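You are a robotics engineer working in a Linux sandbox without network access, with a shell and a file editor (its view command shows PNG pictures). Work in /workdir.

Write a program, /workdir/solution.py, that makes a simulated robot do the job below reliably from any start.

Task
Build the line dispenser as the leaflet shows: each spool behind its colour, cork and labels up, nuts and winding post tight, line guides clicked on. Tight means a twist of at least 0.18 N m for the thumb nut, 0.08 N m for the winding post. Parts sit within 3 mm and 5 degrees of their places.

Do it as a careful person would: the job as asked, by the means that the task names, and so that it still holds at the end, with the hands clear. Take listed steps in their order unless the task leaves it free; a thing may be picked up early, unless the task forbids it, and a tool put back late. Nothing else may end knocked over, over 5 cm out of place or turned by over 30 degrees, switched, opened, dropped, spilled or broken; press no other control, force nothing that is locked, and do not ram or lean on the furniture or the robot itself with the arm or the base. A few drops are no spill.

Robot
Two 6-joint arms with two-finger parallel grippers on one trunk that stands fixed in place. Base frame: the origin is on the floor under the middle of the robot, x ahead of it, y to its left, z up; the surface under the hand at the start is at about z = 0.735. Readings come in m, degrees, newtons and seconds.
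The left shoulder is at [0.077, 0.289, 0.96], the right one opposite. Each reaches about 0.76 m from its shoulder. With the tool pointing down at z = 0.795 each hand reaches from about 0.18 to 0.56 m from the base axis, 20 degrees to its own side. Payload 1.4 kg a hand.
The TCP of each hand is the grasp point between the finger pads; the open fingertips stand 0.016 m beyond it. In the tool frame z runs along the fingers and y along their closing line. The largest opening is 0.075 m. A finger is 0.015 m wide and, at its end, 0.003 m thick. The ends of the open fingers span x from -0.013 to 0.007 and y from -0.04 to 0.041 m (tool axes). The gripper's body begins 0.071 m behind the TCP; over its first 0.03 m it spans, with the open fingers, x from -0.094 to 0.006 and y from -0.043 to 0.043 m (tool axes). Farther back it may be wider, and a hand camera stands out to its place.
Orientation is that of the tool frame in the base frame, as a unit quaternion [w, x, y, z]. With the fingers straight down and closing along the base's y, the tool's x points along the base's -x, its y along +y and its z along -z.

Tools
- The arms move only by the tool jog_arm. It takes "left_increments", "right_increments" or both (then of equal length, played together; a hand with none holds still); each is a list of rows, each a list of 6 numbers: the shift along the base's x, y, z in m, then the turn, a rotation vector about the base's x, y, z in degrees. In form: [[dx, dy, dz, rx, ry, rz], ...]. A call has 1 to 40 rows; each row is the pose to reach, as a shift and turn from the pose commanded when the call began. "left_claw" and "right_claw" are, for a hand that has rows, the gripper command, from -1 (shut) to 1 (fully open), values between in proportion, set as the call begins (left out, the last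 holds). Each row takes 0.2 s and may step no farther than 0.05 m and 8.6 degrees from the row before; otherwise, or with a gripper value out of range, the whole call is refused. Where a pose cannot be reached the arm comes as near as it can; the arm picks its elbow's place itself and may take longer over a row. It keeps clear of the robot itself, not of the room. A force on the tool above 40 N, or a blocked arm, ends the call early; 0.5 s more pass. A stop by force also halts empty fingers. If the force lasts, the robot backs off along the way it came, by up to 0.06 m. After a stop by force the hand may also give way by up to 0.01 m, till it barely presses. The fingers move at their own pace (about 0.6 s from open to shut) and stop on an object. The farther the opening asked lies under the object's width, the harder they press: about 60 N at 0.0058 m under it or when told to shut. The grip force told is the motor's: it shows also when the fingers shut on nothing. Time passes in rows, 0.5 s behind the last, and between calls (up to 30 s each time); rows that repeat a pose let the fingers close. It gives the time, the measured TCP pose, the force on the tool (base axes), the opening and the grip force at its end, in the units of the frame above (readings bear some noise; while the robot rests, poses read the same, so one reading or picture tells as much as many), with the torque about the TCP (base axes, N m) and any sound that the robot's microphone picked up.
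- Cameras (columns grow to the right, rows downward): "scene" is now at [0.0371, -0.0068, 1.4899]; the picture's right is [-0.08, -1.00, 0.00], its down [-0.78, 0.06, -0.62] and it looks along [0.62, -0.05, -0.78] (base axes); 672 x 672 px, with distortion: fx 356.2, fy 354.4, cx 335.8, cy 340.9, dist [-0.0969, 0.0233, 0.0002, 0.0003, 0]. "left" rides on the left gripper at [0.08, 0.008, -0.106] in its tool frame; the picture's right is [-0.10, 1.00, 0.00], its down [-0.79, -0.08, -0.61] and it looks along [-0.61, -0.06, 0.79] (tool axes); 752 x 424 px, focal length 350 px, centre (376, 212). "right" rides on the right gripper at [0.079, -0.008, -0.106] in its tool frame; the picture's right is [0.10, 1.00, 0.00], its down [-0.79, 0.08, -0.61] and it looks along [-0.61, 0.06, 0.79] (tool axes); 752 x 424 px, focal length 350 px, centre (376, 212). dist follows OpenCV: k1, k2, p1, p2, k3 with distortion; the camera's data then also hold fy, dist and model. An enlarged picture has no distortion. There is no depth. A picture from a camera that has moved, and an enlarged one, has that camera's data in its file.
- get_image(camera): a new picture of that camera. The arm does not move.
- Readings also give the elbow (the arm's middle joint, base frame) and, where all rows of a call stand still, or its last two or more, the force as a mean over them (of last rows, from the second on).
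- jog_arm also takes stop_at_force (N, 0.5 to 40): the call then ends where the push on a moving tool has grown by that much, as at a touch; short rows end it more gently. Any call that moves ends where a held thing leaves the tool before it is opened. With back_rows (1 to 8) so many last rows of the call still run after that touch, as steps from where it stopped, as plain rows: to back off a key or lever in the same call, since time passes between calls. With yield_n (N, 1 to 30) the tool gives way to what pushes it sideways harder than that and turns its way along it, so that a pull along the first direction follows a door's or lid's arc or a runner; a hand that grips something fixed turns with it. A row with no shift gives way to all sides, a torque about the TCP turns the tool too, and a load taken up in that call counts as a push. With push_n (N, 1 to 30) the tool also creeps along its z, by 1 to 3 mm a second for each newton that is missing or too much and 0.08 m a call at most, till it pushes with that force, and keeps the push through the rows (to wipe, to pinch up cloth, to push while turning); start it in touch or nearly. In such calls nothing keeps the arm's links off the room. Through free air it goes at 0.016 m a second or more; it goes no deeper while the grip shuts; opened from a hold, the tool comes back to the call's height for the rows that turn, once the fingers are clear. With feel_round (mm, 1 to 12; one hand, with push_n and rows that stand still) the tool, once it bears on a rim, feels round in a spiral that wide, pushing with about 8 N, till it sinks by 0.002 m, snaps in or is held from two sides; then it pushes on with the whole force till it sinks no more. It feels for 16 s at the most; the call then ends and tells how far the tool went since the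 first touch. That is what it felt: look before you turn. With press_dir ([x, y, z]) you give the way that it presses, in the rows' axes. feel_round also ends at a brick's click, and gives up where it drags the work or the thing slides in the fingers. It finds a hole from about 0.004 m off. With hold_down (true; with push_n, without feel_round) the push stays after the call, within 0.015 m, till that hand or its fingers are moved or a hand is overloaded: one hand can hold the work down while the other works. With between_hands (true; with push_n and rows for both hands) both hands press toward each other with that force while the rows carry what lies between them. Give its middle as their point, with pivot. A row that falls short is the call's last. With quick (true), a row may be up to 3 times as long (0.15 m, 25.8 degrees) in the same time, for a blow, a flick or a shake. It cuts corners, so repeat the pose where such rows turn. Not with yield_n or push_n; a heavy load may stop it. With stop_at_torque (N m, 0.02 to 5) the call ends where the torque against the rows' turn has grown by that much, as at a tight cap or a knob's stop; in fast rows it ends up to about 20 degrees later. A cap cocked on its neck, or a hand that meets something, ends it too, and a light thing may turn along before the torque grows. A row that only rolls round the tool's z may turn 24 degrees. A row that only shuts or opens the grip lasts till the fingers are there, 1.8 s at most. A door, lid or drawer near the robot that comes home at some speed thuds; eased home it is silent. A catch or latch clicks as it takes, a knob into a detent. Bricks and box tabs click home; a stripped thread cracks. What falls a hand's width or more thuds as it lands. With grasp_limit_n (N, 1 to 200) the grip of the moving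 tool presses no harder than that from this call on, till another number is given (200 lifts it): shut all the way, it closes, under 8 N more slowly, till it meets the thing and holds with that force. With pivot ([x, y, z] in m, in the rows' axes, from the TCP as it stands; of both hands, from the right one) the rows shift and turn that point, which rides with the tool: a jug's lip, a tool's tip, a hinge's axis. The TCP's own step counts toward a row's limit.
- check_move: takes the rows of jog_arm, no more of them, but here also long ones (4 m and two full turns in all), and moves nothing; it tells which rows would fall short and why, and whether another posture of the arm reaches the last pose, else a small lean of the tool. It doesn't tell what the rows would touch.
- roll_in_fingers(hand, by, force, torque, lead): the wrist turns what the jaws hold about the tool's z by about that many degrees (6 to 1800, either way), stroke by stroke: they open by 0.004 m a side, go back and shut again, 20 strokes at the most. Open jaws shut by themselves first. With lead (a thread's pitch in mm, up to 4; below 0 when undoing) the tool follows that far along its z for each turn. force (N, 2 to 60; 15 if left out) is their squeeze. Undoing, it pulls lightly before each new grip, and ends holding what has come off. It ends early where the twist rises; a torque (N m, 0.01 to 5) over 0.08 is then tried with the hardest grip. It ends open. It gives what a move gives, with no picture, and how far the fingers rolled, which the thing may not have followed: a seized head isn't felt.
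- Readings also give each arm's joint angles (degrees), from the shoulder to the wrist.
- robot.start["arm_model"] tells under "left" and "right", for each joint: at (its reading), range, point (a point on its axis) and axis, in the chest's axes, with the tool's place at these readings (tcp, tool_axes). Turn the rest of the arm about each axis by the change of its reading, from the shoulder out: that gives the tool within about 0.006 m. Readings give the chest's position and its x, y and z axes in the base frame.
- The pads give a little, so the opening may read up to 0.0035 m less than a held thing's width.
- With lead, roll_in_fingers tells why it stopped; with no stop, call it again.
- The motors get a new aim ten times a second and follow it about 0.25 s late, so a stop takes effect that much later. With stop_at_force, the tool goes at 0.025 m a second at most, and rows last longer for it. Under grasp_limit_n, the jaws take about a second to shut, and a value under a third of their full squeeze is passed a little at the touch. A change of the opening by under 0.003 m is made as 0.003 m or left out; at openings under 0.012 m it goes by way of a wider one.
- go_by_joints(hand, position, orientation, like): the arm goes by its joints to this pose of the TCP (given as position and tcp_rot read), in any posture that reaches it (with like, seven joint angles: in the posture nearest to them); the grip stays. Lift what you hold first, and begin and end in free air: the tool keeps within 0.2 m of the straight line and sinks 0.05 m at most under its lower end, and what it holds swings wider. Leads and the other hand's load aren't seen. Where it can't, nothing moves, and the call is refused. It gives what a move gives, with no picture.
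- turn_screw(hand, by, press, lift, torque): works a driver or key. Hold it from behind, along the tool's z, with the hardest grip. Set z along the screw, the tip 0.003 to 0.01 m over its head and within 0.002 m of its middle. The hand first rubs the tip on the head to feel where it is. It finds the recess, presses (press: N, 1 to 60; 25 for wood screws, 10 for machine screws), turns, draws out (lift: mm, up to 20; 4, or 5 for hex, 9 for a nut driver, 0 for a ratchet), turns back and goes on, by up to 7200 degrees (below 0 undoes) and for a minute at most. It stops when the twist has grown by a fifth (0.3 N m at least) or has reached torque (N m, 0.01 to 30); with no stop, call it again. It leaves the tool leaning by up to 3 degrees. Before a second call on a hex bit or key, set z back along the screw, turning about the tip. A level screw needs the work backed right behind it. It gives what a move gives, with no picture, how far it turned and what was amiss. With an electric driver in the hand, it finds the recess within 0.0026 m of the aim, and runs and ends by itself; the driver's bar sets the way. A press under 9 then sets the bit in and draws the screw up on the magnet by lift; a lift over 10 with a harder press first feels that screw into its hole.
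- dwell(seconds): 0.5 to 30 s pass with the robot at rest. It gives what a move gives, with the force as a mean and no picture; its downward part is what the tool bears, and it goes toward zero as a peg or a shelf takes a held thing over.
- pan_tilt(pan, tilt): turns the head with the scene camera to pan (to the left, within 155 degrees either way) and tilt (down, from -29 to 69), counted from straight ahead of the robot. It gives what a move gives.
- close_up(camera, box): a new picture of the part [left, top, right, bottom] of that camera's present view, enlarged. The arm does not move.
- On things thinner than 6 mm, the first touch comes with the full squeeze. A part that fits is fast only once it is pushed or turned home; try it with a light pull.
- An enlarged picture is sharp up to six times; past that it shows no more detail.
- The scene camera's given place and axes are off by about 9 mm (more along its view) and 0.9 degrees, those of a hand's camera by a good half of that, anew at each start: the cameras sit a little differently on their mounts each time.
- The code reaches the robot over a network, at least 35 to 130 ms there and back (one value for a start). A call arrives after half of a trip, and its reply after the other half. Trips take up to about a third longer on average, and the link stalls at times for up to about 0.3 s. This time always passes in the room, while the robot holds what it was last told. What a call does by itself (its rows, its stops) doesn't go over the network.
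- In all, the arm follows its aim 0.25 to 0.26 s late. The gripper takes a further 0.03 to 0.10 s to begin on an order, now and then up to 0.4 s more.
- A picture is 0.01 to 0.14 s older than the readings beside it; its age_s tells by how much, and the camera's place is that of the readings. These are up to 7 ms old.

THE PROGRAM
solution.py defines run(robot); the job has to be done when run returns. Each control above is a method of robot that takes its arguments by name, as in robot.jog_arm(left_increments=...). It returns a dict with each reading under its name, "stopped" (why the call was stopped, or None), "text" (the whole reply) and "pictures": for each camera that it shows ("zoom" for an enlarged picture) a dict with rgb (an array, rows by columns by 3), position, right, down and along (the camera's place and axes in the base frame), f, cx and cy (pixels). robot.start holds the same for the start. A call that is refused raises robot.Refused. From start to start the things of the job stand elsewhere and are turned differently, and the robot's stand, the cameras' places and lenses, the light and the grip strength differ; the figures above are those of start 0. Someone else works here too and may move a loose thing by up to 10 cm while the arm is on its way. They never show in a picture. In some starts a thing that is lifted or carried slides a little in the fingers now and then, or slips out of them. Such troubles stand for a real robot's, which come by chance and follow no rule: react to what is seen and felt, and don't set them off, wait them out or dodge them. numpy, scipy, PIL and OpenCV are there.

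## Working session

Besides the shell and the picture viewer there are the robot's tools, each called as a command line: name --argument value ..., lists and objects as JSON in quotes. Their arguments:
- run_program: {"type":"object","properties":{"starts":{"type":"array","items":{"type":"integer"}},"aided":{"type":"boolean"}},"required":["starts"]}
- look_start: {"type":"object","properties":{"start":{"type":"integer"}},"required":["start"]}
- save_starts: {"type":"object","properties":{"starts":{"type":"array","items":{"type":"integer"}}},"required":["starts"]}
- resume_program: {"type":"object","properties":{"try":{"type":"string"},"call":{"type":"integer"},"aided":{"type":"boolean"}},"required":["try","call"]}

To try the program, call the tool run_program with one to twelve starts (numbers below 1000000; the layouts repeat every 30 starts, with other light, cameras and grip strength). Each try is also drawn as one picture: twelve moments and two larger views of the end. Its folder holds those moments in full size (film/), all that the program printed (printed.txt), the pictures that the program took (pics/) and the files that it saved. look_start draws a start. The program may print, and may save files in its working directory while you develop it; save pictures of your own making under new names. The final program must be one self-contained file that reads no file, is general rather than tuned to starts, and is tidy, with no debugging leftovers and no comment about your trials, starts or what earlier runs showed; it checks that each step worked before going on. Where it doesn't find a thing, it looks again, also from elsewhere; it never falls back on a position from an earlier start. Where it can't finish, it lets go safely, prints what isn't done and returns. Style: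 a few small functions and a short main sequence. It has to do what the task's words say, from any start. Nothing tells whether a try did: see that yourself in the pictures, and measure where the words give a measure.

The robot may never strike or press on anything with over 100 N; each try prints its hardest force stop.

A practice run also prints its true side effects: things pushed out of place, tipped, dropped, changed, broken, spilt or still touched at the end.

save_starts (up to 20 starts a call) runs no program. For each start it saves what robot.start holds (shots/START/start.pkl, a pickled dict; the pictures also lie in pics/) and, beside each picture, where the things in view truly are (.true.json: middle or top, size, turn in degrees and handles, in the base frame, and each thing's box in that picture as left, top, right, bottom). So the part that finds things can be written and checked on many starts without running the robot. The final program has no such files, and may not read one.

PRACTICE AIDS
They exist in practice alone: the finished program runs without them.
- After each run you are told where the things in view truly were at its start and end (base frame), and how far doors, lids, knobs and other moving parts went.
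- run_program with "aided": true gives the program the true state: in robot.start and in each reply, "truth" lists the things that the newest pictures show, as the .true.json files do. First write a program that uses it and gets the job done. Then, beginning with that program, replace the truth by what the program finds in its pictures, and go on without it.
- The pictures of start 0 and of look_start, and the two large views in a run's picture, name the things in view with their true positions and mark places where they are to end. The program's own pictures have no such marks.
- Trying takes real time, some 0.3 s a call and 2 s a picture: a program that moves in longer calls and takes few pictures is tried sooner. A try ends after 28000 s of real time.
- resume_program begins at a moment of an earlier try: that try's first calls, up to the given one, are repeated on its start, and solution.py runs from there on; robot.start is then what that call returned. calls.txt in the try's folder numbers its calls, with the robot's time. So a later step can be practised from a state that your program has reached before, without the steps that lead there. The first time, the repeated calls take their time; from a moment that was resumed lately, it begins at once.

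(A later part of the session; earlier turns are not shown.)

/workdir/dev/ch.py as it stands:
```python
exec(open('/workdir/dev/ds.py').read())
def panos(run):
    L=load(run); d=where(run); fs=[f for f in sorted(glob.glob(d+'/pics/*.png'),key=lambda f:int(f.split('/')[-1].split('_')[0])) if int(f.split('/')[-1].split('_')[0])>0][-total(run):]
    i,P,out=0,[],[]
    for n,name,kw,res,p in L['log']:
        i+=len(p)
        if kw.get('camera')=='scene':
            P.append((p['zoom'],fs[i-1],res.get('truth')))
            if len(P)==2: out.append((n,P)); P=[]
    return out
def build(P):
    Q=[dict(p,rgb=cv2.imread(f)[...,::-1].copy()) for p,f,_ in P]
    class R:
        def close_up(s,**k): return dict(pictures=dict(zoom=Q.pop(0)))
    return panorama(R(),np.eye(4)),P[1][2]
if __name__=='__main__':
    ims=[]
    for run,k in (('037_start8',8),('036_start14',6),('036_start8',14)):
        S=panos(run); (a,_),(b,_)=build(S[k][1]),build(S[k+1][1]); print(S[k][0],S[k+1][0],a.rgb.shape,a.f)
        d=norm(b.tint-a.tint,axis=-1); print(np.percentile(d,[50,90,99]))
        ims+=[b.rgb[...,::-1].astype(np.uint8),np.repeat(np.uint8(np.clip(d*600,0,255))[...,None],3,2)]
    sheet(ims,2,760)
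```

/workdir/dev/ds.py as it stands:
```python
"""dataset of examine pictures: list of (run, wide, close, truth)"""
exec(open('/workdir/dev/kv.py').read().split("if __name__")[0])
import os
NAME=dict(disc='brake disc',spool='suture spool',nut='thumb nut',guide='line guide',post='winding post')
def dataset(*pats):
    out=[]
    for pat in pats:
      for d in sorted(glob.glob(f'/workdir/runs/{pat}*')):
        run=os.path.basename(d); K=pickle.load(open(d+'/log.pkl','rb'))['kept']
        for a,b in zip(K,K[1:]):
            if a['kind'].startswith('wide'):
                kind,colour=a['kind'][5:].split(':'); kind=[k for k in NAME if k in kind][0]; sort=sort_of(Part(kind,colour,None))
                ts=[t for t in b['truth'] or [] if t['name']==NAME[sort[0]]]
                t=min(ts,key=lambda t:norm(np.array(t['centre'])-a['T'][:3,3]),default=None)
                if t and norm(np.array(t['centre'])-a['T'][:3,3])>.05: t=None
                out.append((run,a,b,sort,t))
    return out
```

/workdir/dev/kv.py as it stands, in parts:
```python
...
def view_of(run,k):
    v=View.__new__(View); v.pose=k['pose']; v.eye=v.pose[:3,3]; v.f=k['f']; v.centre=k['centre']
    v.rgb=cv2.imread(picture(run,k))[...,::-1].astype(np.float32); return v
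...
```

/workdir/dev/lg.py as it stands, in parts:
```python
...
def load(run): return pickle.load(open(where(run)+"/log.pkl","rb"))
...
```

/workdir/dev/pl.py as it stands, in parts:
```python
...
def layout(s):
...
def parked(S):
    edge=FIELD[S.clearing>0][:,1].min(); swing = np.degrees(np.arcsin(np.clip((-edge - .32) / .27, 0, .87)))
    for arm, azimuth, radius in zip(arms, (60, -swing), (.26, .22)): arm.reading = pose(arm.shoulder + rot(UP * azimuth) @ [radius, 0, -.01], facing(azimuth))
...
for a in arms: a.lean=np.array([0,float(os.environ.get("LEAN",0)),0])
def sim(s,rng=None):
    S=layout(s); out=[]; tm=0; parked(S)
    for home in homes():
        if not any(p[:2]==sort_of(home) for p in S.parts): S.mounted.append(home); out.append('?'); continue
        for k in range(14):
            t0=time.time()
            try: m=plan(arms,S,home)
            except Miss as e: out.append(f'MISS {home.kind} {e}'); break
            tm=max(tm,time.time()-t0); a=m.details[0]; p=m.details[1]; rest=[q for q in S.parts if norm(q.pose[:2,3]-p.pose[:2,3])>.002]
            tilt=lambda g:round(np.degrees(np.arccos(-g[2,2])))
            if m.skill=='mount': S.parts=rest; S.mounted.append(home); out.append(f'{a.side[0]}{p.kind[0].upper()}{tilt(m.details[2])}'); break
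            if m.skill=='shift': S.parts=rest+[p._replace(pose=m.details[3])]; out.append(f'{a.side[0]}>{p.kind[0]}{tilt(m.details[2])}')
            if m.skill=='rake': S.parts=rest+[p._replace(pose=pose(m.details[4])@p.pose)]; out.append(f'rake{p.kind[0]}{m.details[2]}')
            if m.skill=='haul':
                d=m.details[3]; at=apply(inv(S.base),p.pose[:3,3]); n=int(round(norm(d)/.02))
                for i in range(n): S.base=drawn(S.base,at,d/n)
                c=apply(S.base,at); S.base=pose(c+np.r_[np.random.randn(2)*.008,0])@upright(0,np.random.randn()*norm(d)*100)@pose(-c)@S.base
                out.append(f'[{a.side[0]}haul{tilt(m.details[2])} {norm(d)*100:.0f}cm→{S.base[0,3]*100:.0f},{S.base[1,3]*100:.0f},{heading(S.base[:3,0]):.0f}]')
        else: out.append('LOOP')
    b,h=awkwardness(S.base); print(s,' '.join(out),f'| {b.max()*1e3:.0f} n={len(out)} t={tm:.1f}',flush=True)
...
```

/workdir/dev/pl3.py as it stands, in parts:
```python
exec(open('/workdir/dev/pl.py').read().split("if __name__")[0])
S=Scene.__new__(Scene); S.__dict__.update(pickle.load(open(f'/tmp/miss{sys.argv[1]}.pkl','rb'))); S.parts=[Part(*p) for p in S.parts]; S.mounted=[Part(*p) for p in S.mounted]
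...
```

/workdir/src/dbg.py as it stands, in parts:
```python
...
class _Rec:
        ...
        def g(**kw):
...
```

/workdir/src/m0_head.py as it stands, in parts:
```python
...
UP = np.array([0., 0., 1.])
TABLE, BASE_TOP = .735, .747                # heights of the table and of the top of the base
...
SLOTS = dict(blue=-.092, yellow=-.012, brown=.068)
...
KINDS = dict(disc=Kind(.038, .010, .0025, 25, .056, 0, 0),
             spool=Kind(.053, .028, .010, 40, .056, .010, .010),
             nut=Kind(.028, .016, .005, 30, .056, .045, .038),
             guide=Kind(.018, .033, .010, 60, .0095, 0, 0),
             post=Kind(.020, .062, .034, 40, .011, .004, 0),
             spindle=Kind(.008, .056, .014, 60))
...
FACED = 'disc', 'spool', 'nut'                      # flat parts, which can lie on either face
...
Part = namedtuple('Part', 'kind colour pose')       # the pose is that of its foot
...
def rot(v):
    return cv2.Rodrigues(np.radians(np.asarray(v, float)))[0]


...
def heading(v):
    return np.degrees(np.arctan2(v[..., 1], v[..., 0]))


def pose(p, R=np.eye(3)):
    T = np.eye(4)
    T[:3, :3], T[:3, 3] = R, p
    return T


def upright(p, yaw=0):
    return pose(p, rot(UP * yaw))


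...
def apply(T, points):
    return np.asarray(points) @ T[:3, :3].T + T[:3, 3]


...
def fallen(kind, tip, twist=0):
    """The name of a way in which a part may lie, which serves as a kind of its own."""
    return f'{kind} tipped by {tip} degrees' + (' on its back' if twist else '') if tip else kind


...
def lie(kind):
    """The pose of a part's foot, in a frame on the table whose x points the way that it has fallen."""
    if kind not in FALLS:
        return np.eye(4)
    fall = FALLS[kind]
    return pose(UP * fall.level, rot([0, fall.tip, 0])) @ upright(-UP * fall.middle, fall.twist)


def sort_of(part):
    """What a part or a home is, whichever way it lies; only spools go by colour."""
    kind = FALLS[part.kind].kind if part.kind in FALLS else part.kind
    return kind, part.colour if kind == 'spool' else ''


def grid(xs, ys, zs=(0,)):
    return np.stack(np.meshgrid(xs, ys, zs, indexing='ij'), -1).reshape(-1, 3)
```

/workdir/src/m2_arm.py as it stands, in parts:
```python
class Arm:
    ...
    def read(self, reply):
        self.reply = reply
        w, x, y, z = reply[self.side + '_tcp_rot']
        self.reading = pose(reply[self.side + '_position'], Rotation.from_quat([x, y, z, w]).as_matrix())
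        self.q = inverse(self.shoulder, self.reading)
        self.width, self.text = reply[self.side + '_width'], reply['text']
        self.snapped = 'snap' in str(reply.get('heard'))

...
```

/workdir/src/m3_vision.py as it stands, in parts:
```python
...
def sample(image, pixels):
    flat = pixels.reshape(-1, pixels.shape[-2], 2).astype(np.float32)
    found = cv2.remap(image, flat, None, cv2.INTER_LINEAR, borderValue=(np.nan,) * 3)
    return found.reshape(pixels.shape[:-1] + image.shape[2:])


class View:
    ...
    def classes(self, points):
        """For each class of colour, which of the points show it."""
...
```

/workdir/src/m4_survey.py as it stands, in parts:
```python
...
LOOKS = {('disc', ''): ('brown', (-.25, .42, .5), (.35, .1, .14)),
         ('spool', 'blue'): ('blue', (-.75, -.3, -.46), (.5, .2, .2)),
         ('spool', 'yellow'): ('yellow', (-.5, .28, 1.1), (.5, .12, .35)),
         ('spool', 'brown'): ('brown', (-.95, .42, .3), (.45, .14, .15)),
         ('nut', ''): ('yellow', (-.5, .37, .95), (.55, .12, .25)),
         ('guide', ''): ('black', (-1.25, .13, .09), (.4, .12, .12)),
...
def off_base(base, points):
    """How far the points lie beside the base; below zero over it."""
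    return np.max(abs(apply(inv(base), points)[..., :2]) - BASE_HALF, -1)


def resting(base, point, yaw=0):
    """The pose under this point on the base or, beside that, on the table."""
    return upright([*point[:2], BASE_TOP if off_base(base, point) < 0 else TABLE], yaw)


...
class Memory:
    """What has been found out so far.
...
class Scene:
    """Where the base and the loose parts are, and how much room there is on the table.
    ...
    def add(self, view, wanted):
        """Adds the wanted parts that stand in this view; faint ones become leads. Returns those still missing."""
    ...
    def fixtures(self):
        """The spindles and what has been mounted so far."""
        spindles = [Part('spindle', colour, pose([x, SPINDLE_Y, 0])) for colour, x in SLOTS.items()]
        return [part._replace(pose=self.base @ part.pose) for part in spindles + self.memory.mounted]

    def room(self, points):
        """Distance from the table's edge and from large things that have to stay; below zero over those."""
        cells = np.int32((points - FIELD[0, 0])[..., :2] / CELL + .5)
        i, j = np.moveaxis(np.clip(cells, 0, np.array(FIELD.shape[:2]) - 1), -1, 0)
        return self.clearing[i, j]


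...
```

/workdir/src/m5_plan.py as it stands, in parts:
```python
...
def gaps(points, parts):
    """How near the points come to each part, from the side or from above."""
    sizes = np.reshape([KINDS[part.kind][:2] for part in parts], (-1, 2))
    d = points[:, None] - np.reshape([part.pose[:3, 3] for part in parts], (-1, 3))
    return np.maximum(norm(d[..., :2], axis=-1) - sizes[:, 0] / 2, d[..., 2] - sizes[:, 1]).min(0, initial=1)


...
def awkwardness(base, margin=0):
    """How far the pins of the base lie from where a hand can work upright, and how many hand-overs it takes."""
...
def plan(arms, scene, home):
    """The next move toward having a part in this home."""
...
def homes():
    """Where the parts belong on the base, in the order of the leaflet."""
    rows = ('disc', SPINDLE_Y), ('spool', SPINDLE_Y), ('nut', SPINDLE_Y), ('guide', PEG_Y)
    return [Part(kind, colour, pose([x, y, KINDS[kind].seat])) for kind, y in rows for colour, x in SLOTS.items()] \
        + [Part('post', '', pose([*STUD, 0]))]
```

```bash
cd /workdir/dev; cat > pf.py <<'E'
"""pf.py seed n: planning for fallen parts"""
exec(open('/workdir/dev/pl.py').read().split("def sim(")[0])
rng=np.random.default_rng(int(sys.argv[1]))
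states=[('nut',40,0),('nut',90,0),('nut',180,0),('disc',180,0),('disc',90,0),('disc',30,0),('spool',180,0),('spool',90,0),('guide',90,0),('guide',90,90),('post',100,0)]
for n in range(int(sys.argv[2])):
    s=rng.integers(30); S=layout(s); parked(S); k,tip,tw=states[n%len(states)]
    H=homes(); i=[h.kind for h in H].index(k)+(rng.integers(3) if k!='post' else 0); home=H[i]
    S.base=upright([rng.uniform(.36,.4),rng.uniform(-.1,.1),BASE_TOP],rng.choice([-90,90])+rng.uniform(-35,35))
    if awkwardness(S.base,.012)[0].max()>.02: S.base=upright([.37,0,BASE_TOP],90)
    S.mounted+=H[:i]; S.parts=[p for p in S.parts if p.kind in [h.kind for h in H[i+1:]] and p.kind!=k and off_base(S.base,p.pose[:3,3])>.04]
    while True:
        at=np.r_[rng.uniform(.3,.55),rng.uniform(-.35,.35),TABLE]; T=resting(S.base,at,rng.uniform(0,360))
        if gaps(T[None,:3,3],S.parts+S.fixtures()).min()>KINDS[k].width/2+.003 and abs(off_base(S.base,at))>KINDS[k].width/2*.8 and abs(S.room(at))>=0: break
    p=Part(fallen(k,tip,tw),sort_of(home)[1],T); S.parts.append(p); out=[]; tm=0
    for step in range(7):
        t0=time.time()
        try: m=plan(arms,S,home)
        except Miss as e: out.append('MISS'); break
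        tm=max(tm,time.time()-t0); a,p=m.details[:2]; rest=[q for q in S.parts if norm(q.pose[:2,3]-p.pose[:2,3])>.002]
        if m.skill=='mount': out.append('M'); break
        if m.skill=='haul': out.append('haul'); break
        if m.skill=='shift': S.parts=rest+[p._replace(pose=m.details[3])]; out.append('>'+p.kind[0])
        if m.skill=='rake': S.parts=rest+[p._replace(pose=resting(S.base,p.pose[:3,3]+m.details[4],heading(p.pose[:3,0])))]; out.append(f'rake{m.details[2]}')
        if m.skill=='turn':
            foot=m.details[3]@lie(p.kind); t=np.degrees(np.arccos(min(1,foot[2,2]))); g=m.details[2]; e=m.details[3]@g
            out.append(f'U({np.degrees(np.arccos(-g[2,2])):.0f},{np.degrees(np.arccos(-e[2,2])):.0f}→{t:.0f})')
            S.parts=rest+[Part(fallen(k,90 if t>50 else 0),p.colour,resting(S.base,m.details[3][:3,3],heading(foot[:3,2])))]
    print(k,tip,T[:3,3]*100,int(heading(T[:3,0])),'tray' if S.room(at)<0 else '',' '.join(out),f't={tm:.0f}',flush=True)
E
export OMP_NUM_THREADS=1 OPENBLAS_NUM_THREADS=1; (LEAN=2 timeout 550 python pf.py 1 33 > /tmp/p1.txt 2>&1 & LEAN=2 timeout 550 python pf.py 2 33 > /tmp/p2.txt 2>&1; wait); cat /tmp/p1.txt /tmp/p2.txt | sort | sed 's/\.[0-9]*//g; s/  */ /g'
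```

```text
disc 180 [ 36 -29 73 ] -13 U(42,48→90) U(42,48→0) M t=1
disc 180 [ 42 -26 73 ] -135 U(42,48→90) >d U(36,40→14) M t=3
disc 180 [ 52 -17 73 ] 168 U(36,47→97) U(36,40→14) M t=1
disc 180 [46 -3 73 ] -148 U(42,48→90) U(42,48→0) M t=3
disc 180 [51 10 73 ] 146 U(42,48→90) U(42,48→0) M t=3
disc 180 [54 8 73 ] 31 U(42,48→90) U(42,48→0) M t=2
disc 30 [ 32 -32 73 ] -107 U(30,0→0) M t=6
disc 30 [ 33 -31 73 ] 62 U(30,0→0) M t=5
disc 30 [30 27 73 ] -15 U(30,0→0) M t=3
disc 30 [31 26 73 ] -158 U(8,8→14) M t=1
disc 30 [33 22 73 ] -114 U(30,0→0) M t=7
disc 30 [49 20 73 ] -86 U(23,0→7) M t=4
disc 90 [ 32 -20 73 ] 102 U(36,40→14) M t=1
disc 90 [ 41 -30 73 ] -129 U(42,48→0) M t=2
disc 90 [ 45 -15 73 ] -9 >d U(42,41→7) M t=1
disc 90 [34 12 74 ] -154 >d >s U(42,48→0) M t=2
disc 90 [45 23 73 ] 179 U(42,41→7) M t=1
disc 90 [50 3 73 ] -74 U(42,48→0) M t=1
guide 90 [ 30 -29 73 ] 77 U(42,48→0) M t=1
guide 90 [ 34 -13 74 ] -63 U(36,47→7) M t=2
guide 90 [ 38 -22 73 ] -94 U(42,41→7) M t=1
guide 90 [30 22 73 ] 22 >g U(36,47→7) M t=1
guide 90 [39 4 74 ] -14 >g U(42,48→0) M t=2
guide 90 [41 6 74 ] -134 >g U(42,48→0) M t=2
guide 90 [42 27 73 ] 152 U(42,41→7) M t=1
guide 90 [45 13 73 ] -172 >g U(42,48→0) M t=2
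guide 90 [47 3 73 ] 15 >g U(42,41→7) M t=2
guide 90 [50 26 73 ] -122 U(42,48→0) M t=2
guide 90 [53 17 73 ] -153 U(42,41→7) M t=1
guide 90 [54 18 73 ] 129 U(42,41→7) M t=1
nut 180 [ 35 -29 73 ] -91 U(42,48→90) >n >p U(36,40→14) M t=2
nut 180 [ 54 -17 73 ] 92 U(42,41→97) U(42,48→0) M t=2
nut 180 [34 -3 74 ] -119 rake-15 U(42,48→90) >n U(42,48→0) M t=3
nut 180 [41 13 73 ] 38 U(42,48→90) >n U(42,48→0) M t=3
nut 180 [49 7 73 ] -49 U(42,41→97) >n U(42,48→0) M t=3
nut 180 [54 32 73 ] -99 U(42,48→90) >n U(42,48→0) M t=2
nut 40 [ 30 -16 73 ] 151 U(20,20→0) M t=1
nut 40 [31 -7 73 ] 131 U(20,20→0) M t=1
nut 40 [36 24 73 ] -141 U(40,0→0) >n M t=1
nut 40 [36 11 74 ] -157 U(0,33→7) M t=1
nut 40 [40 22 73 ] 147 U(40,0→0) M t=1
nut 40 [42 28 73 ] -94 U(20,20→0) M t=1
nut 90 [ 41 -25 73 ] 145 U(42,41→7) M t=1
nut 90 [30 -3 73 ] 133 rake-15 >n U(36,40→14) M t=1
nut 90 [37 28 73 ] -13 >n U(36,47→7) M t=1
nut 90 [45 32 73 ] -114 U(42,48→0) M t=2
nut 90 [46 -4 73 ] -47 >n U(36,40→14) M t=1
nut 90 [50 32 73 ] 5 >n U(42,48→0) M t=2
post 100 [ 37 -34 73 ] -62 >p U(36,50→14) M t=0
post 100 [31 22 73 ] 59 U(42,51→7) >p M t=2
post 100 [36 -5 73 ] 106 rake10 >p U(42,51→7) >p M t=0
post 100 [37 17 73 ] 159 U(42,51→7) M t=0
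post 100 [39 10 73 ] 78 U(42,51→7) >p M t=0
post 100 [51 -5 73 ] 29 >p U(42,51→7) M t=0
spool 180 [ 42 -20 73 ] 47 U(42,48→90) U(36,47→7) M t=2
spool 180 [30 28 73 ] -118 U(42,48→90) U(42,48→0) M t=2
spool 180 [44 18 73 ] 146 U(42,48→90) U(42,48→0) M t=2
spool 180 [49 12 73 ] -55 U(42,48→90) U(42,48→0) M t=2
spool 180 [51 25 73 ] -44 U(42,48→90) U(42,48→0) M t=2
spool 180 [54 34 73 ] 88 U(42,48→90) U(42,48→0) M t=1
spool 90 [ 32 -33 73 ] -60 U(36,47→7) M t=1
spool 90 [32 32 73 ] -20 U(36,47→7) M t=1
spool 90 [33 16 73 ] 67 U(42,48→0) M t=1
spool 90 [40 11 74 ] -24 >s U(42,48→0) M t=2
spool 90 [48 23 73 ] 101 U(42,48→0) M t=2
spool 90 [48 10 73 ] -141 U(42,48→0) M t=2
```

```bash
cd /workdir/dev; cat > ht.py <<'E'
exec(open('/workdir/dev/ds.py').read())
def face(view,kind,foot):
    width, height = KINDS[kind][:2]
    ring = np.vstack([np.outer(np.linspace(.25, .41, 12) * width, rot(UP * a)[:, 0]) for a in range(0, 360, 3)])
    pixels = view.pixels(apply(foot, ring + UP * (height-.001)))
    return round(float(np.mean(norm(sample(view.grain, pixels), axis=-1) > .5) if kind!='disc' else np.mean(sample(view.tint, pixels)[:, 1:].sum(1) > .58)),2)
out={k:[] for k in FACED}
for d in sorted(glob.glob('/workdir/runs/03[36]*')):
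    run=d.split('/')[-1]
    for k in load(run)['kept']:
        if k['kind'] in FACED and k['f']>500 and k['T'][2,3]>.80: out[k['kind']].append((face(view_of(run,k),k['kind'],k['T']),run[2:],k['call']))
for k,v in out.items(): v.sort(); print(k,len(v),v[:3],v[len(v)//2],v[-4:])
E
python ht.py; cat > ld.py <<'E'
exec(open('/workdir/dev/ch.py').read().split("if __name__=='__main__':\n    ims")[0])
import time
for run in sys.argv[1:]:
  S=panos(run); S=S[2:]
  for (n0,P0),(n1,P1) in list(zip(S,S[1:]))[::2][:11]:
    (a,ta),(b,tb)=build(P0),build(P1)
    new=[t for t in tb or [] if t['name'] in NAME.values() and all(norm(np.array(t['centre'])-o['centre'])>.003 for o in ta)]
    if len(new)!=1 or new[0]['tilt']<5: continue
    t=new[0]; kind=[k for k in NAME if NAME[k]==t['name']][0]; sort=(kind,'')
    if kind=='spool': sort=max((('spool',c) for c in SLOTS),key=lambda s:b.classes(np.array(t['centre'])+grid(*[np.arange(-.015,.016,.005)]*2))[LOOKS[s][0]].sum())
    m=Memory(); m.orderly[sort]=a; m.suspect.add(sort); t0=time.time()
    sc=Scene(b,[sort]*(3 if kind in('nut','disc','guide') else 1),m,0)
    print(run[4:],n1,kind,t['tilt'],'parts',len(sc.parts),'leads',[round(norm(p.pose[:2,3]-t['centre'][:2])*1e3) for p in sc.leads],f'{time.time()-t0:.0f}s')
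E
export OMP_NUM_THREADS=1; (python ld.py 037_start1 037_start8 037_start12 > /tmp/p1.txt 2>&1 & python ld.py 037_start14 037_start15 037_start16 037_start7 > /tmp/p2.txt 2>&1; wait); cat /tmp/p1.txt /tmp/p2.txt | cut -c1-110
```

```text
disc 34 [(1.0, '3_start18', 72), (1.0, '3_start18', 126), (1.0, '3_start18', 231)] (1.0, '6_start1', 100) [(1.0, '6_start7', 307), (1.0, '6_start8', 120), (1.0, '6_start8', 172), (1.0, '6_start8', 223)]
spool 33 [(0.14, '3_start18', 286), (0.18, '3_start18', 345), (0.2, '3_start29', 615)] (0.24, '3_start3', 310) [(0.27, '3_start2', 337), (0.27, '6_start1', 186), (0.27, '6_start4', 366), (0.3, '6_start4', 394)]
nut 33 [(0.01, '3_start9', 316), (0.01, '6_start12', 780), (0.02, '3_start2', 743)] (0.16, '3_start29', 701) [(0.31, '3_start18', 420), (0.32, '3_start9', 608), (0.49, '3_start29', 1052), (0.58, '6_start8', 618)]
start1 71 disc 180 parts 3 leads [] 1s
start1 94 post 97 parts 0 leads [447, 282, 220, 14, 256, 236, 264] 2s
start1 158 guide 76 parts 3 leads [13] 4s
start1 268 guide 90 parts 3 leads [13] 3s
start8 90 guide 90 parts 3 leads [24] 5s
start8 135 post 97 parts 0 leads [205, 8, 240, 221] 2s
start8 158 disc 180 parts 2 leads [20] 1s
start8 181 spool 180 parts 1 leads [19] 1s
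start8 208 nut 180 parts 3 leads [21] 1s
start8 256 disc 28 parts 2 leads [24, 24] 1s
start12 75 guide 90 parts 3 leads [9] 3s
start12 213 nut 180 parts 3 leads [15, 275] 1s
start12 287 post 97 parts 1 leads [14] 2s
start14 94 nut 180 parts 3 leads [19] 1s
start14 143 disc 152 parts 2 leads [24] 2s
start14 166 disc 180 parts 1 leads [26] 1s
start14 192 guide 90 parts 2 leads [27, 63] 4s
start14 215 guide 90 parts 1 leads [22, 27, 212] 4s
start14 262 post 97 parts 0 leads [313, 387, 160, 20] 2s
start15 48 post 97 parts 0 leads [36, 413, 313, 18, 352] 2s
start15 73 nut 40 parts 3 leads [17] 1s
start15 96 guide 90 parts 3 leads [23] 6s
start15 161 guide 90 parts 3 leads [14] 6s
start15 257 guide 90 parts 3 leads [17] 5s
start15 286 nut 90 parts 2 leads [580, 17, 27, 173] 1s
start16 51 guide 90 parts 3 leads [5, 161] 2s
start16 121 post 97 parts 0 leads [295, 12, 350] 2s
start16 146 spool 90 parts 0 leads [13] 1s
start7 70 nut 180 parts 3 leads [6] 1s
start7 137 post 97 parts 0 leads [25, 4, 43] 2s
start7 253 spool 17 parts 1 leads [6] 1s
start7 278 spool 180 parts 1 leads [5] 1s
```

```bash
cd /workdir/src; wc -l *.py; cat m0_head.py m1_kin.py m2_arm.py
```

```text
    65 dbg.py
   143 m0_head.py
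    40 m1_kin.py
   198 m2_arm.py
   298 m3_vision.py
   204 m4_survey.py
   307 m5_plan.py
   440 m6_skills.py
   100 m7_main.py
    14 mk.py
    25 x1.py
    32 x2.py
    32 x3.py
    43 x4.py
     7 xdrop.py
  1948 total
"""Builds the line dispenser with two soft arms.

The head camera surveys the table before every step. The base is first drawn to where
the hands can stand upright over its pins, and parts that lie too far are fetched nearer.
Each part is then guided onto its pin by the hand's own camera, in the leaflet's order.
Lengths are in m, angles in degrees; a pose is a 4 x 4 matrix in the base frame.
"""
from collections import Counter, namedtuple
from contextlib import suppress
from functools import cached_property, lru_cache
from itertools import product

import cv2
import numpy as np
from numpy.linalg import inv, norm
from scipy.ndimage import distance_transform_edt, maximum_filter1d
from scipy.optimize import least_squares
from scipy.spatial.transform import Rotation

UP = np.array([0., 0., 1.])
TABLE, BASE_TOP = .735, .747                # heights of the table and of the top of the base
CRUISE = .85                                # height of the empty hand's TCP on its ways
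TRUNK = .17                                 # x in front of which the hands have to stay

# The base in its own frame: origin in the middle of its top, labels toward -y.
BASE_HALF = np.array([.14, .065])
SLOTS = dict(blue=-.092, yellow=-.012, brown=.068)
LABEL_HALF, LABEL_Y = .028, (-.0497, -.03685)
SPINDLE_Y, PEG_Y, STUD = .028, -.0241, (.1204, -.036)

# width, height: size. hold: how far over its foot the fingertips end. squeeze: grip in N.
# Heights over the base: of the top of its pin, of its foot when put on (rest) and when home (seat).
Kind = namedtuple('Kind', 'width height hold squeeze pin rest seat', defaults=(0, 0, 0))
KINDS = dict(disc=Kind(.038, .010, .0025, 25, .056, 0, 0),
             spool=Kind(.053, .028, .010, 40, .056, .010, .010),
             nut=Kind(.028, .016, .005, 30, .056, .045, .038),
             guide=Kind(.018, .033, .010, 60, .0095, 0, 0),
             post=Kind(.020, .062, .034, 40, .011, .004, 0),
             spindle=Kind(.008, .056, .014, 60))
# Profiles of the parts in mm: radius and height, from the foot to the top.
PROFILES = dict(disc=[(5.3, 0), (19, 0), (19, 10), (5.3, 10)],
                spool=[(5.3, 0), (26.6, 0), (26.6, 2), (23.5, 2), (23.5, 26), (26.6, 26), (26.6, 28), (5.3, 28)],
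                nut=[(5.2, 0), (7.8, 0), (7.8, 5.4), (14, 5.4), (14, 16), (5.2, 16)],
                post=[(10, 0), (10, 23), (6.8, 26), (5.5, 61)],
                guide=[(8, 0), (8, 22), (4, 32)])
# A way to lie fallen: the kind of part, how far it is tipped over and turned about its own axis,
# the point of that axis where it is gripped, as counted from its foot, and the height of this point.
Fall = namedtuple('Fall', 'kind tip twist middle level')
FALLS = {}
FACED = 'disc', 'spool', 'nut'                      # flat parts, which can lie on either face
ROUND = {*FACED, 'post', 'spindle'}
TIGHT = dict(nut=.22, post=.12)                     # twists in N m at which turning stops
Part = namedtuple('Part', 'kind colour pose')       # the pose is that of its foot


class Miss(Exception):
    """A step did not work out; the table has to be looked at again."""


# ---------------------------------------------------------------- geometry

def rot(v):
    return cv2.Rodrigues(np.radians(np.asarray(v, float)))[0]


def rvec(R):
    return Rotation.from_matrix(R).as_rotvec(degrees=True)


def unit(v):
    return v / norm(v, axis=-1, keepdims=True)


def wrap(angle, full=360):
    return (angle + full / 2) % full - full / 2


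def heading(v):
    return np.degrees(np.arctan2(v[..., 1], v[..., 0]))


def pose(p, R=np.eye(3)):
    T = np.eye(4)
    T[:3, :3], T[:3, 3] = R, p
    return T


def upright(p, yaw=0):
    return pose(p, rot(UP * yaw))


def raised(T, height):
    return pose(UP * height) @ T


def apply(T, points):
    return np.asarray(points) @ T[:3, :3].T + T[:3, 3]


def facing(yaw, tilt=0):
    """Tool axes with the fingers down, their tips tilted toward the direction yaw."""
    return rot(UP * yaw) @ rot([0, 180 - tilt, 0])


def fallen(kind, tip, twist=0):
    """The name of a way in which a part may lie, which serves as a kind of its own."""
    return f'{kind} tipped by {tip} degrees' + (' on its back' if twist else '') if tip else kind


def enter_falls():
    for kind, middle in dict(disc=.005, spool=.022, nut=.0107, guide=.014, post=.034).items():
        radii, heights = np.transpose(PROFILES[kind]) / 1e3
        for tip in [*range(20, 170, 10), 180] if kind in FACED else range(20, 120, 10):
            grip = KINDS[kind].height - middle if kind == 'spool' and tip > 110 else middle     # by the upper flange
            across, along = radii * np.sin(np.radians(tip)), (heights - grip) * np.cos(np.radians(tip))
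            level = np.max(across - along)
            for twist in (0, 90) if kind == 'guide' else (0,):
                name = fallen(kind, tip, twist)
                FALLS[name] = Fall(kind, tip, twist, grip, level)
                KINDS[name] = KINDS[kind]._replace(height=level + np.max(across + along), hold=max(.0025, level - .008))
    ROUND.update(fallen(kind, 180) for kind in FACED)


enter_falls()


def lie(kind):
    """The pose of a part's foot, in a frame on the table whose x points the way that it has fallen."""
    if kind not in FALLS:
        return np.eye(4)
    fall = FALLS[kind]
    return pose(UP * fall.level, rot([0, fall.tip, 0])) @ upright(-UP * fall.middle, fall.twist)


def sort_of(part):
    """What a part or a home is, whichever way it lies; only spools go by colour."""
    kind = FALLS[part.kind].kind if part.kind in FALLS else part.kind
    return kind, part.colour if kind == 'spool' else ''


def grid(xs, ys, zs=(0,)):
    return np.stack(np.meshgrid(xs, ys, zs, indexing='ij'), -1).reshape(-1, 3)


# ---------------------------------------------------------------- the arm

SHOULDERS = np.array([[.06, .3, .96], [.06, -.3, .96]])       # left, right
# Each joint: its axis, and its place in the frame of the joint before it.
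JOINT_AXES = np.eye(3)[[2, 1, 1, 1, 0, 2]]
JOINT_PLACES = np.array([[0, 0, 0], [.02, 0, 0], [0, 0, .264], [-.06, 0, .245], [0, 0, .074], [0, 0, 0]])
TCP = np.array([.044, 0, .1663])
LOWEST = np.array([-110, -80, 33, -84, -80, -112])
HIGHEST = np.array([110, 112, 168, 78, 80, 112])
STIFFNESS = np.radians([80, 80, 80, 10, 10, 10])        # N m per degree
FRICTION = np.array([.33, 1.35, .8, .6, .68, .55])      # degrees by which a joint trails its aim
RUN_UP = np.array([1.5, 4.5, 3.5, 2.8, 2.2, 2.2])       # degrees that take up this slack for certain


def forward(shoulder, q):
    """Pose of the TCP and its Jacobian at the joint angles q."""
    p, R, places, axes = shoulder, np.eye(3), [], []
    for axis, place, angle in zip(JOINT_AXES, JOINT_PLACES, q):
        p, R = p + R @ place, R @ rot(axis * angle)
        places.append(p)
        axes.append(R @ axis)
    p = p + R @ TCP
    return pose(p, R), np.vstack([np.cross(axes, p - places).T, np.transpose(axes)])


def inverse(shoulder, T):
    """Joint angles for a pose of the TCP; the elbow is nearly straight where it is too far."""
    wrist = apply(T, -TCP) - shoulder
    turn = heading(wrist)
    R = rot(-UP * turn) @ T[:3, :3]
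    pitch = np.arctan2(R[0, 2], R[2, 2]) % (2 * np.pi)
    x, z = np.array([norm(wrist[:2]) - JOINT_PLACES[1, 0], wrist[2]]) \
        - JOINT_PLACES[4, 2] * np.array([np.sin(pitch), np.cos(pitch)])
    upper, fore = norm(JOINT_PLACES[2:4], axis=1)
    bend = np.arccos(np.clip((x * x + z * z - upper ** 2 - fore ** 2) / (2 * upper * fore), -1, .985))
    lift = np.arctan2(x, z) - np.arctan2(fore * np.sin(bend), upper + fore * np.cos(bend))
    bend -= np.arctan2(JOINT_PLACES[3, 0], JOINT_PLACES[3, 2])
    return np.r_[turn, np.degrees([lift, bend, pitch - lift - bend, -np.arcsin(R[1, 2]),
                                   np.arctan2(R[1, 0], R[1, 1])])]


class Arm:
    """One arm, with what its camera has shown about the errors of its readings.

    reading: the TCP as the motors tell it. aim: as commanded. hand: as it is believed to be.
    load: the part that it carries, with the pose that this had on the table. held: its pose in the tool frame.
    """

    def __init__(self, robot, side, shoulder):
        self.robot, self.side, self.shoulder = robot, side, shoulder
        self.lean, self.lean_doubt, self.sag, self.camera_error = np.zeros(3), .1, 0., np.eye(4)
        self.lag, self.astray, self.load, self.held = FRICTION.copy(), False, None, None
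        self.read(robot.start)
        self.camera = View(robot.start['pictures'][side], inv(self.reading))      # in the tool frame
        self.aim_anew()

    def read(self, reply):
        self.reply = reply
        w, x, y, z = reply[self.side + '_tcp_rot']
        self.reading = pose(reply[self.side + '_position'], Rotation.from_quat([x, y, z, w]).as_matrix())
        self.q = inverse(self.shoulder, self.reading)
        self.width, self.text = reply[self.side + '_width'], reply['text']
        self.snapped = 'snap' in str(reply.get('heard'))

    def azimuth(self, T):
        return heading(T[:3, 3] - self.shoulder)

    def radius(self, T):
        return norm(T[:2, 3] - self.shoulder[:2])

    def corrected(self, T, sign=1):
        """The true pose for a reading; with sign -1, the reading for a true pose."""
        pivot = T @ pose([-TCP[0], 0, 0])
        R = rot(sign * rot(UP * self.azimuth(pivot)) @ self.lean) @ T[:3, :3]
        return pose(pivot[:3, 3] + sign * self.sag * UP + TCP[0] * R[:, 0], R)

    @property
    def hand(self):
        return self.corrected(self.reading)

    def level(self, T, height, lean=False):
        """Learns from a thing seen at T that truly stands level at this height; returns its pose."""
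        held, before = inv(self.hand) @ T, (self.lean, self.sag)
        if lean:
            self.lean = self.lean + rot(-UP * self.azimuth(self.hand)) @ np.degrees(np.cross(T[:3, 2], UP))
        self.sag += height - (self.hand @ held)[2, 3]
        if abs(self.sag) > .02 or norm(self.lean) > 8:
            self.lean, self.sag = before
            raise Miss('the picture does not agree with the readings')
        T = self.hand @ held
        return upright(T[:3, 3], heading(T[:3, 0]))

    def joints(self, T):
        return inverse(self.shoulder, self.corrected(T, -1))

    def slack(self, T):
        """How far the joint that is nearest to the end of its range stays from it, with the hand at T."""
        q = self.joints(T)
        return min(np.min(q - LOWEST), np.min(HIGHEST - q))

    def nearest(self, T):
        """The pose T, with the fingers tilted outward as far as it takes to reach it."""
        for tilt in range(0, 45, 3):
            tilted = pose(T[:3, 3], rot(rot(UP * self.azimuth(T)) @ [0, -tilt, 0]) @ T[:3, :3])
            if self.slack(tilted) > 0:
                return tilted
        return T

    def look(self, closely_at=None):
        """A view through the hand's camera, or an enlarged one round a point in the tool frame."""
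        if closely_at is None:
            picture = self.robot.get_image(camera=self.side)['pictures'][self.side]
        else:
            middle = np.clip(self.camera.pixels(closely_at), 100, np.array(self.camera.rgb.shape[1::-1]) - 100)
            box = np.int32(np.r_[middle - 100, middle + 100]).tolist()
            picture = self.robot.close_up(camera=self.side, box=box)['pictures']['zoom']
        return View(picture, self.hand @ self.camera_error @ inv(self.reading))

    def play(self, poses, opening=None, **options):
        """Runs through these aims. Returns whether that ended early at a twist or by feel, as was asked."""
        if opening is not None:
            options[self.side + '_claw'] = float(np.clip(opening / .0375 - 1, -1, 1))
        for first in range(0, len(poses), 40):
            rows = poses[first:first + 40]
            options[self.side + '_increments'] = [
                np.r_[T[:3, 3] - self.aim[:3, 3], rvec(T[:3, :3] @ self.aim[:3, :3].T)].tolist() for T in rows]
            self.read(self.robot.jog_arm(**options))
            self.aim = rows[-1]
            if self.reply['stopped'] or 'out of reach' in self.text or 'feel_round' in options:
                self.aim, self.astray = self.reading, True
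                if 'left the tool' in self.text:
                    self.load = None
                    raise Miss('it has slipped out of the fingers')
                if 'torque grew' in self.text or 'feel_round' in options:
                    return True
                raise Miss(self.reply['stopped'] or 'a pose is out of reach')
        return False

    def aim_anew(self):
        """At first and after a stop the commanded pose is known only roughly; this sets it to the present one."""
        present = [list(self.reply[self.side + key]) for key in ('_position', '_tcp_rot', '_joint angles')]
        self.aim, self.astray = self.reading, False
        self.read(self.robot.go_by_joints(hand=self.side, **dict(zip(('position', 'orientation', 'like'), present))))

    def route(self, start, q, step=.035):
        """Aims that lead from the pose start to the joint angles q, evenly in height."""
        q0, end = inverse(self.shoulder, start), forward(self.shoulder, q)[0]
        slip = start[:3, 3] - forward(self.shoulder, q0)[0][:3, 3]

        def at(t):
            T = pose(slip * (1 - t)) @ forward(self.shoulder, q0 + (q - q0) * t)[0]
            return raised(T, start[2, 3] * (1 - t) + end[2, 3] * t - T[2, 3])

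        probes = [at(t) for t in np.linspace(0, 1, 7)]
        moves = [inv(a) @ b for a, b in zip(probes, probes[1:])]
        rows = int(6 * max(max(norm(T[:3, 3]) / step, norm(rvec(T[:3, :3])) / 7.5) for T in moves)) + 1
        return [at(t) for t in np.arange(1, rows + 1) / rows]

    def go(self, *goals, opening=None):
        poses = [self.aim]
        for T in goals:
            poses += self.route(poses[-1], np.clip(self.joints(self.nearest(T)), LOWEST - 3, HIGHEST + 2))
        self.play(poses[1:] + poses[-1:], opening)

    def travel(self, T, height=CRUISE, opening=None):
        """Goes up, and then over to the place above T."""
        self.go(*(raised(P, max(0, height - P[2, 3])) for P in (self.hand, T)), opening=opening)

    def shift(self, d, step=.008):
        rows = int(norm(d) / step) + 1
        self.play([pose(d * min(1, k / rows)) @ self.aim for k in range(1, rows + 2)])

    def downward(self, T):
        """Joint angles at T, and the way that each joint turns as the hand comes down there."""
        q = self.joints(T)
        way = np.where(q >= self.joints(raised(T, .01)), 1, -1)
        way[[0, 4, 5]] = 1
        return q, way

    def settle(self, T):
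        """Comes to T exactly: every joint arrives from a known side and is aimed past it by its lag."""
        q, way = self.downward(T)
        aim = q + way * self.lag
        run_up = [forward(self.shoulder, aim - way * RUN_UP * t)[0] for t in (1, .72, .5, .34, .22, .12, .05, 0, 0)]
        self.play(self.route(self.aim, aim - way * RUN_UP, .025) + run_up)
        self.lag += (np.clip(way * (aim - self.q), -FRICTION, 3 * FRICTION) - self.lag) / 2

    def creep(self, T):
        """Goes the short way to T, with every joint that has to turn aimed past its place by its lag."""
        q = self.joints(T)
        poses = self.route(self.aim, q + np.tanh((q - self.q) / .2) * self.lag, .008)
        self.play(poses + poses[-1:])

    def flex(self, q, force):
        """By how much the joints have to be aimed farther for the hand to push with this force."""
        return force @ forward(self.shoulder, q)[1][:3] / STIFFNESS

    def press(self, T, force):
        """Pushes straight down at T."""
        q, way = self.downward(T)
        poses = self.route(self.aim, q + way * self.lag + self.flex(q, -UP * force), .005)
        self.play(poses + poses[-1:])

    def glide(self, d, push=np.zeros(3), step=.01):
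        """Moves straight by d from where the hand truly is, allowing for friction and for a push."""
        aims = []
        for t in np.linspace(0, 1, int(norm(d) / step) + 2):
            q = inverse(self.shoulder, pose(d * t) @ self.reading)
            rates = np.linalg.solve(forward(self.shoulder, q)[1], np.r_[unit(d), 0, 0, 0])
            aims.append(q + np.tanh(2 * rates) * FRICTION + self.flex(q, push))
        self.play(self.route(self.aim, aims[0], .015) + [forward(self.shoulder, q)[0] for q in aims[1:]])

    def roll(self, angle, pace, sink=0, **options):
        """Turns the hand about the line of its fingers, clockwise as seen from above."""
        rows = int(abs(angle) / pace) + 1
        return self.play([raised(self.aim, -sink * min(1, 3 * t)) @ upright(0, angle * t)
                          for t in np.arange(1, rows + 1) / rows], **options)

    def shut(self, force):
        self.play([self.aim], 0, grasp_limit_n=force)

    def feel_in(self, force):
        """Presses down, feeling round for the hole."""
        self.play([self.aim], push_n=force, feel_round=4, press_dir=[0, 0, -1])

    def let_go(self, spare, rise):
        """Takes all strain off what is held, opens by so much and rises."""
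        self.load = None
        self.play(self.route(self.aim, self.q, .015))
        self.play([self.aim], self.width + spare)
        start = self.hand
        straight = next((h for h in (.035, .02) if self.slack(raised(start, h)) > -2), .01)
        self.glide(UP * min(rise, straight), step=.015)
        if rise > straight + .005:
            self.go(raised(start, rise))
        if self.astray:
            self.aim_anew()
```

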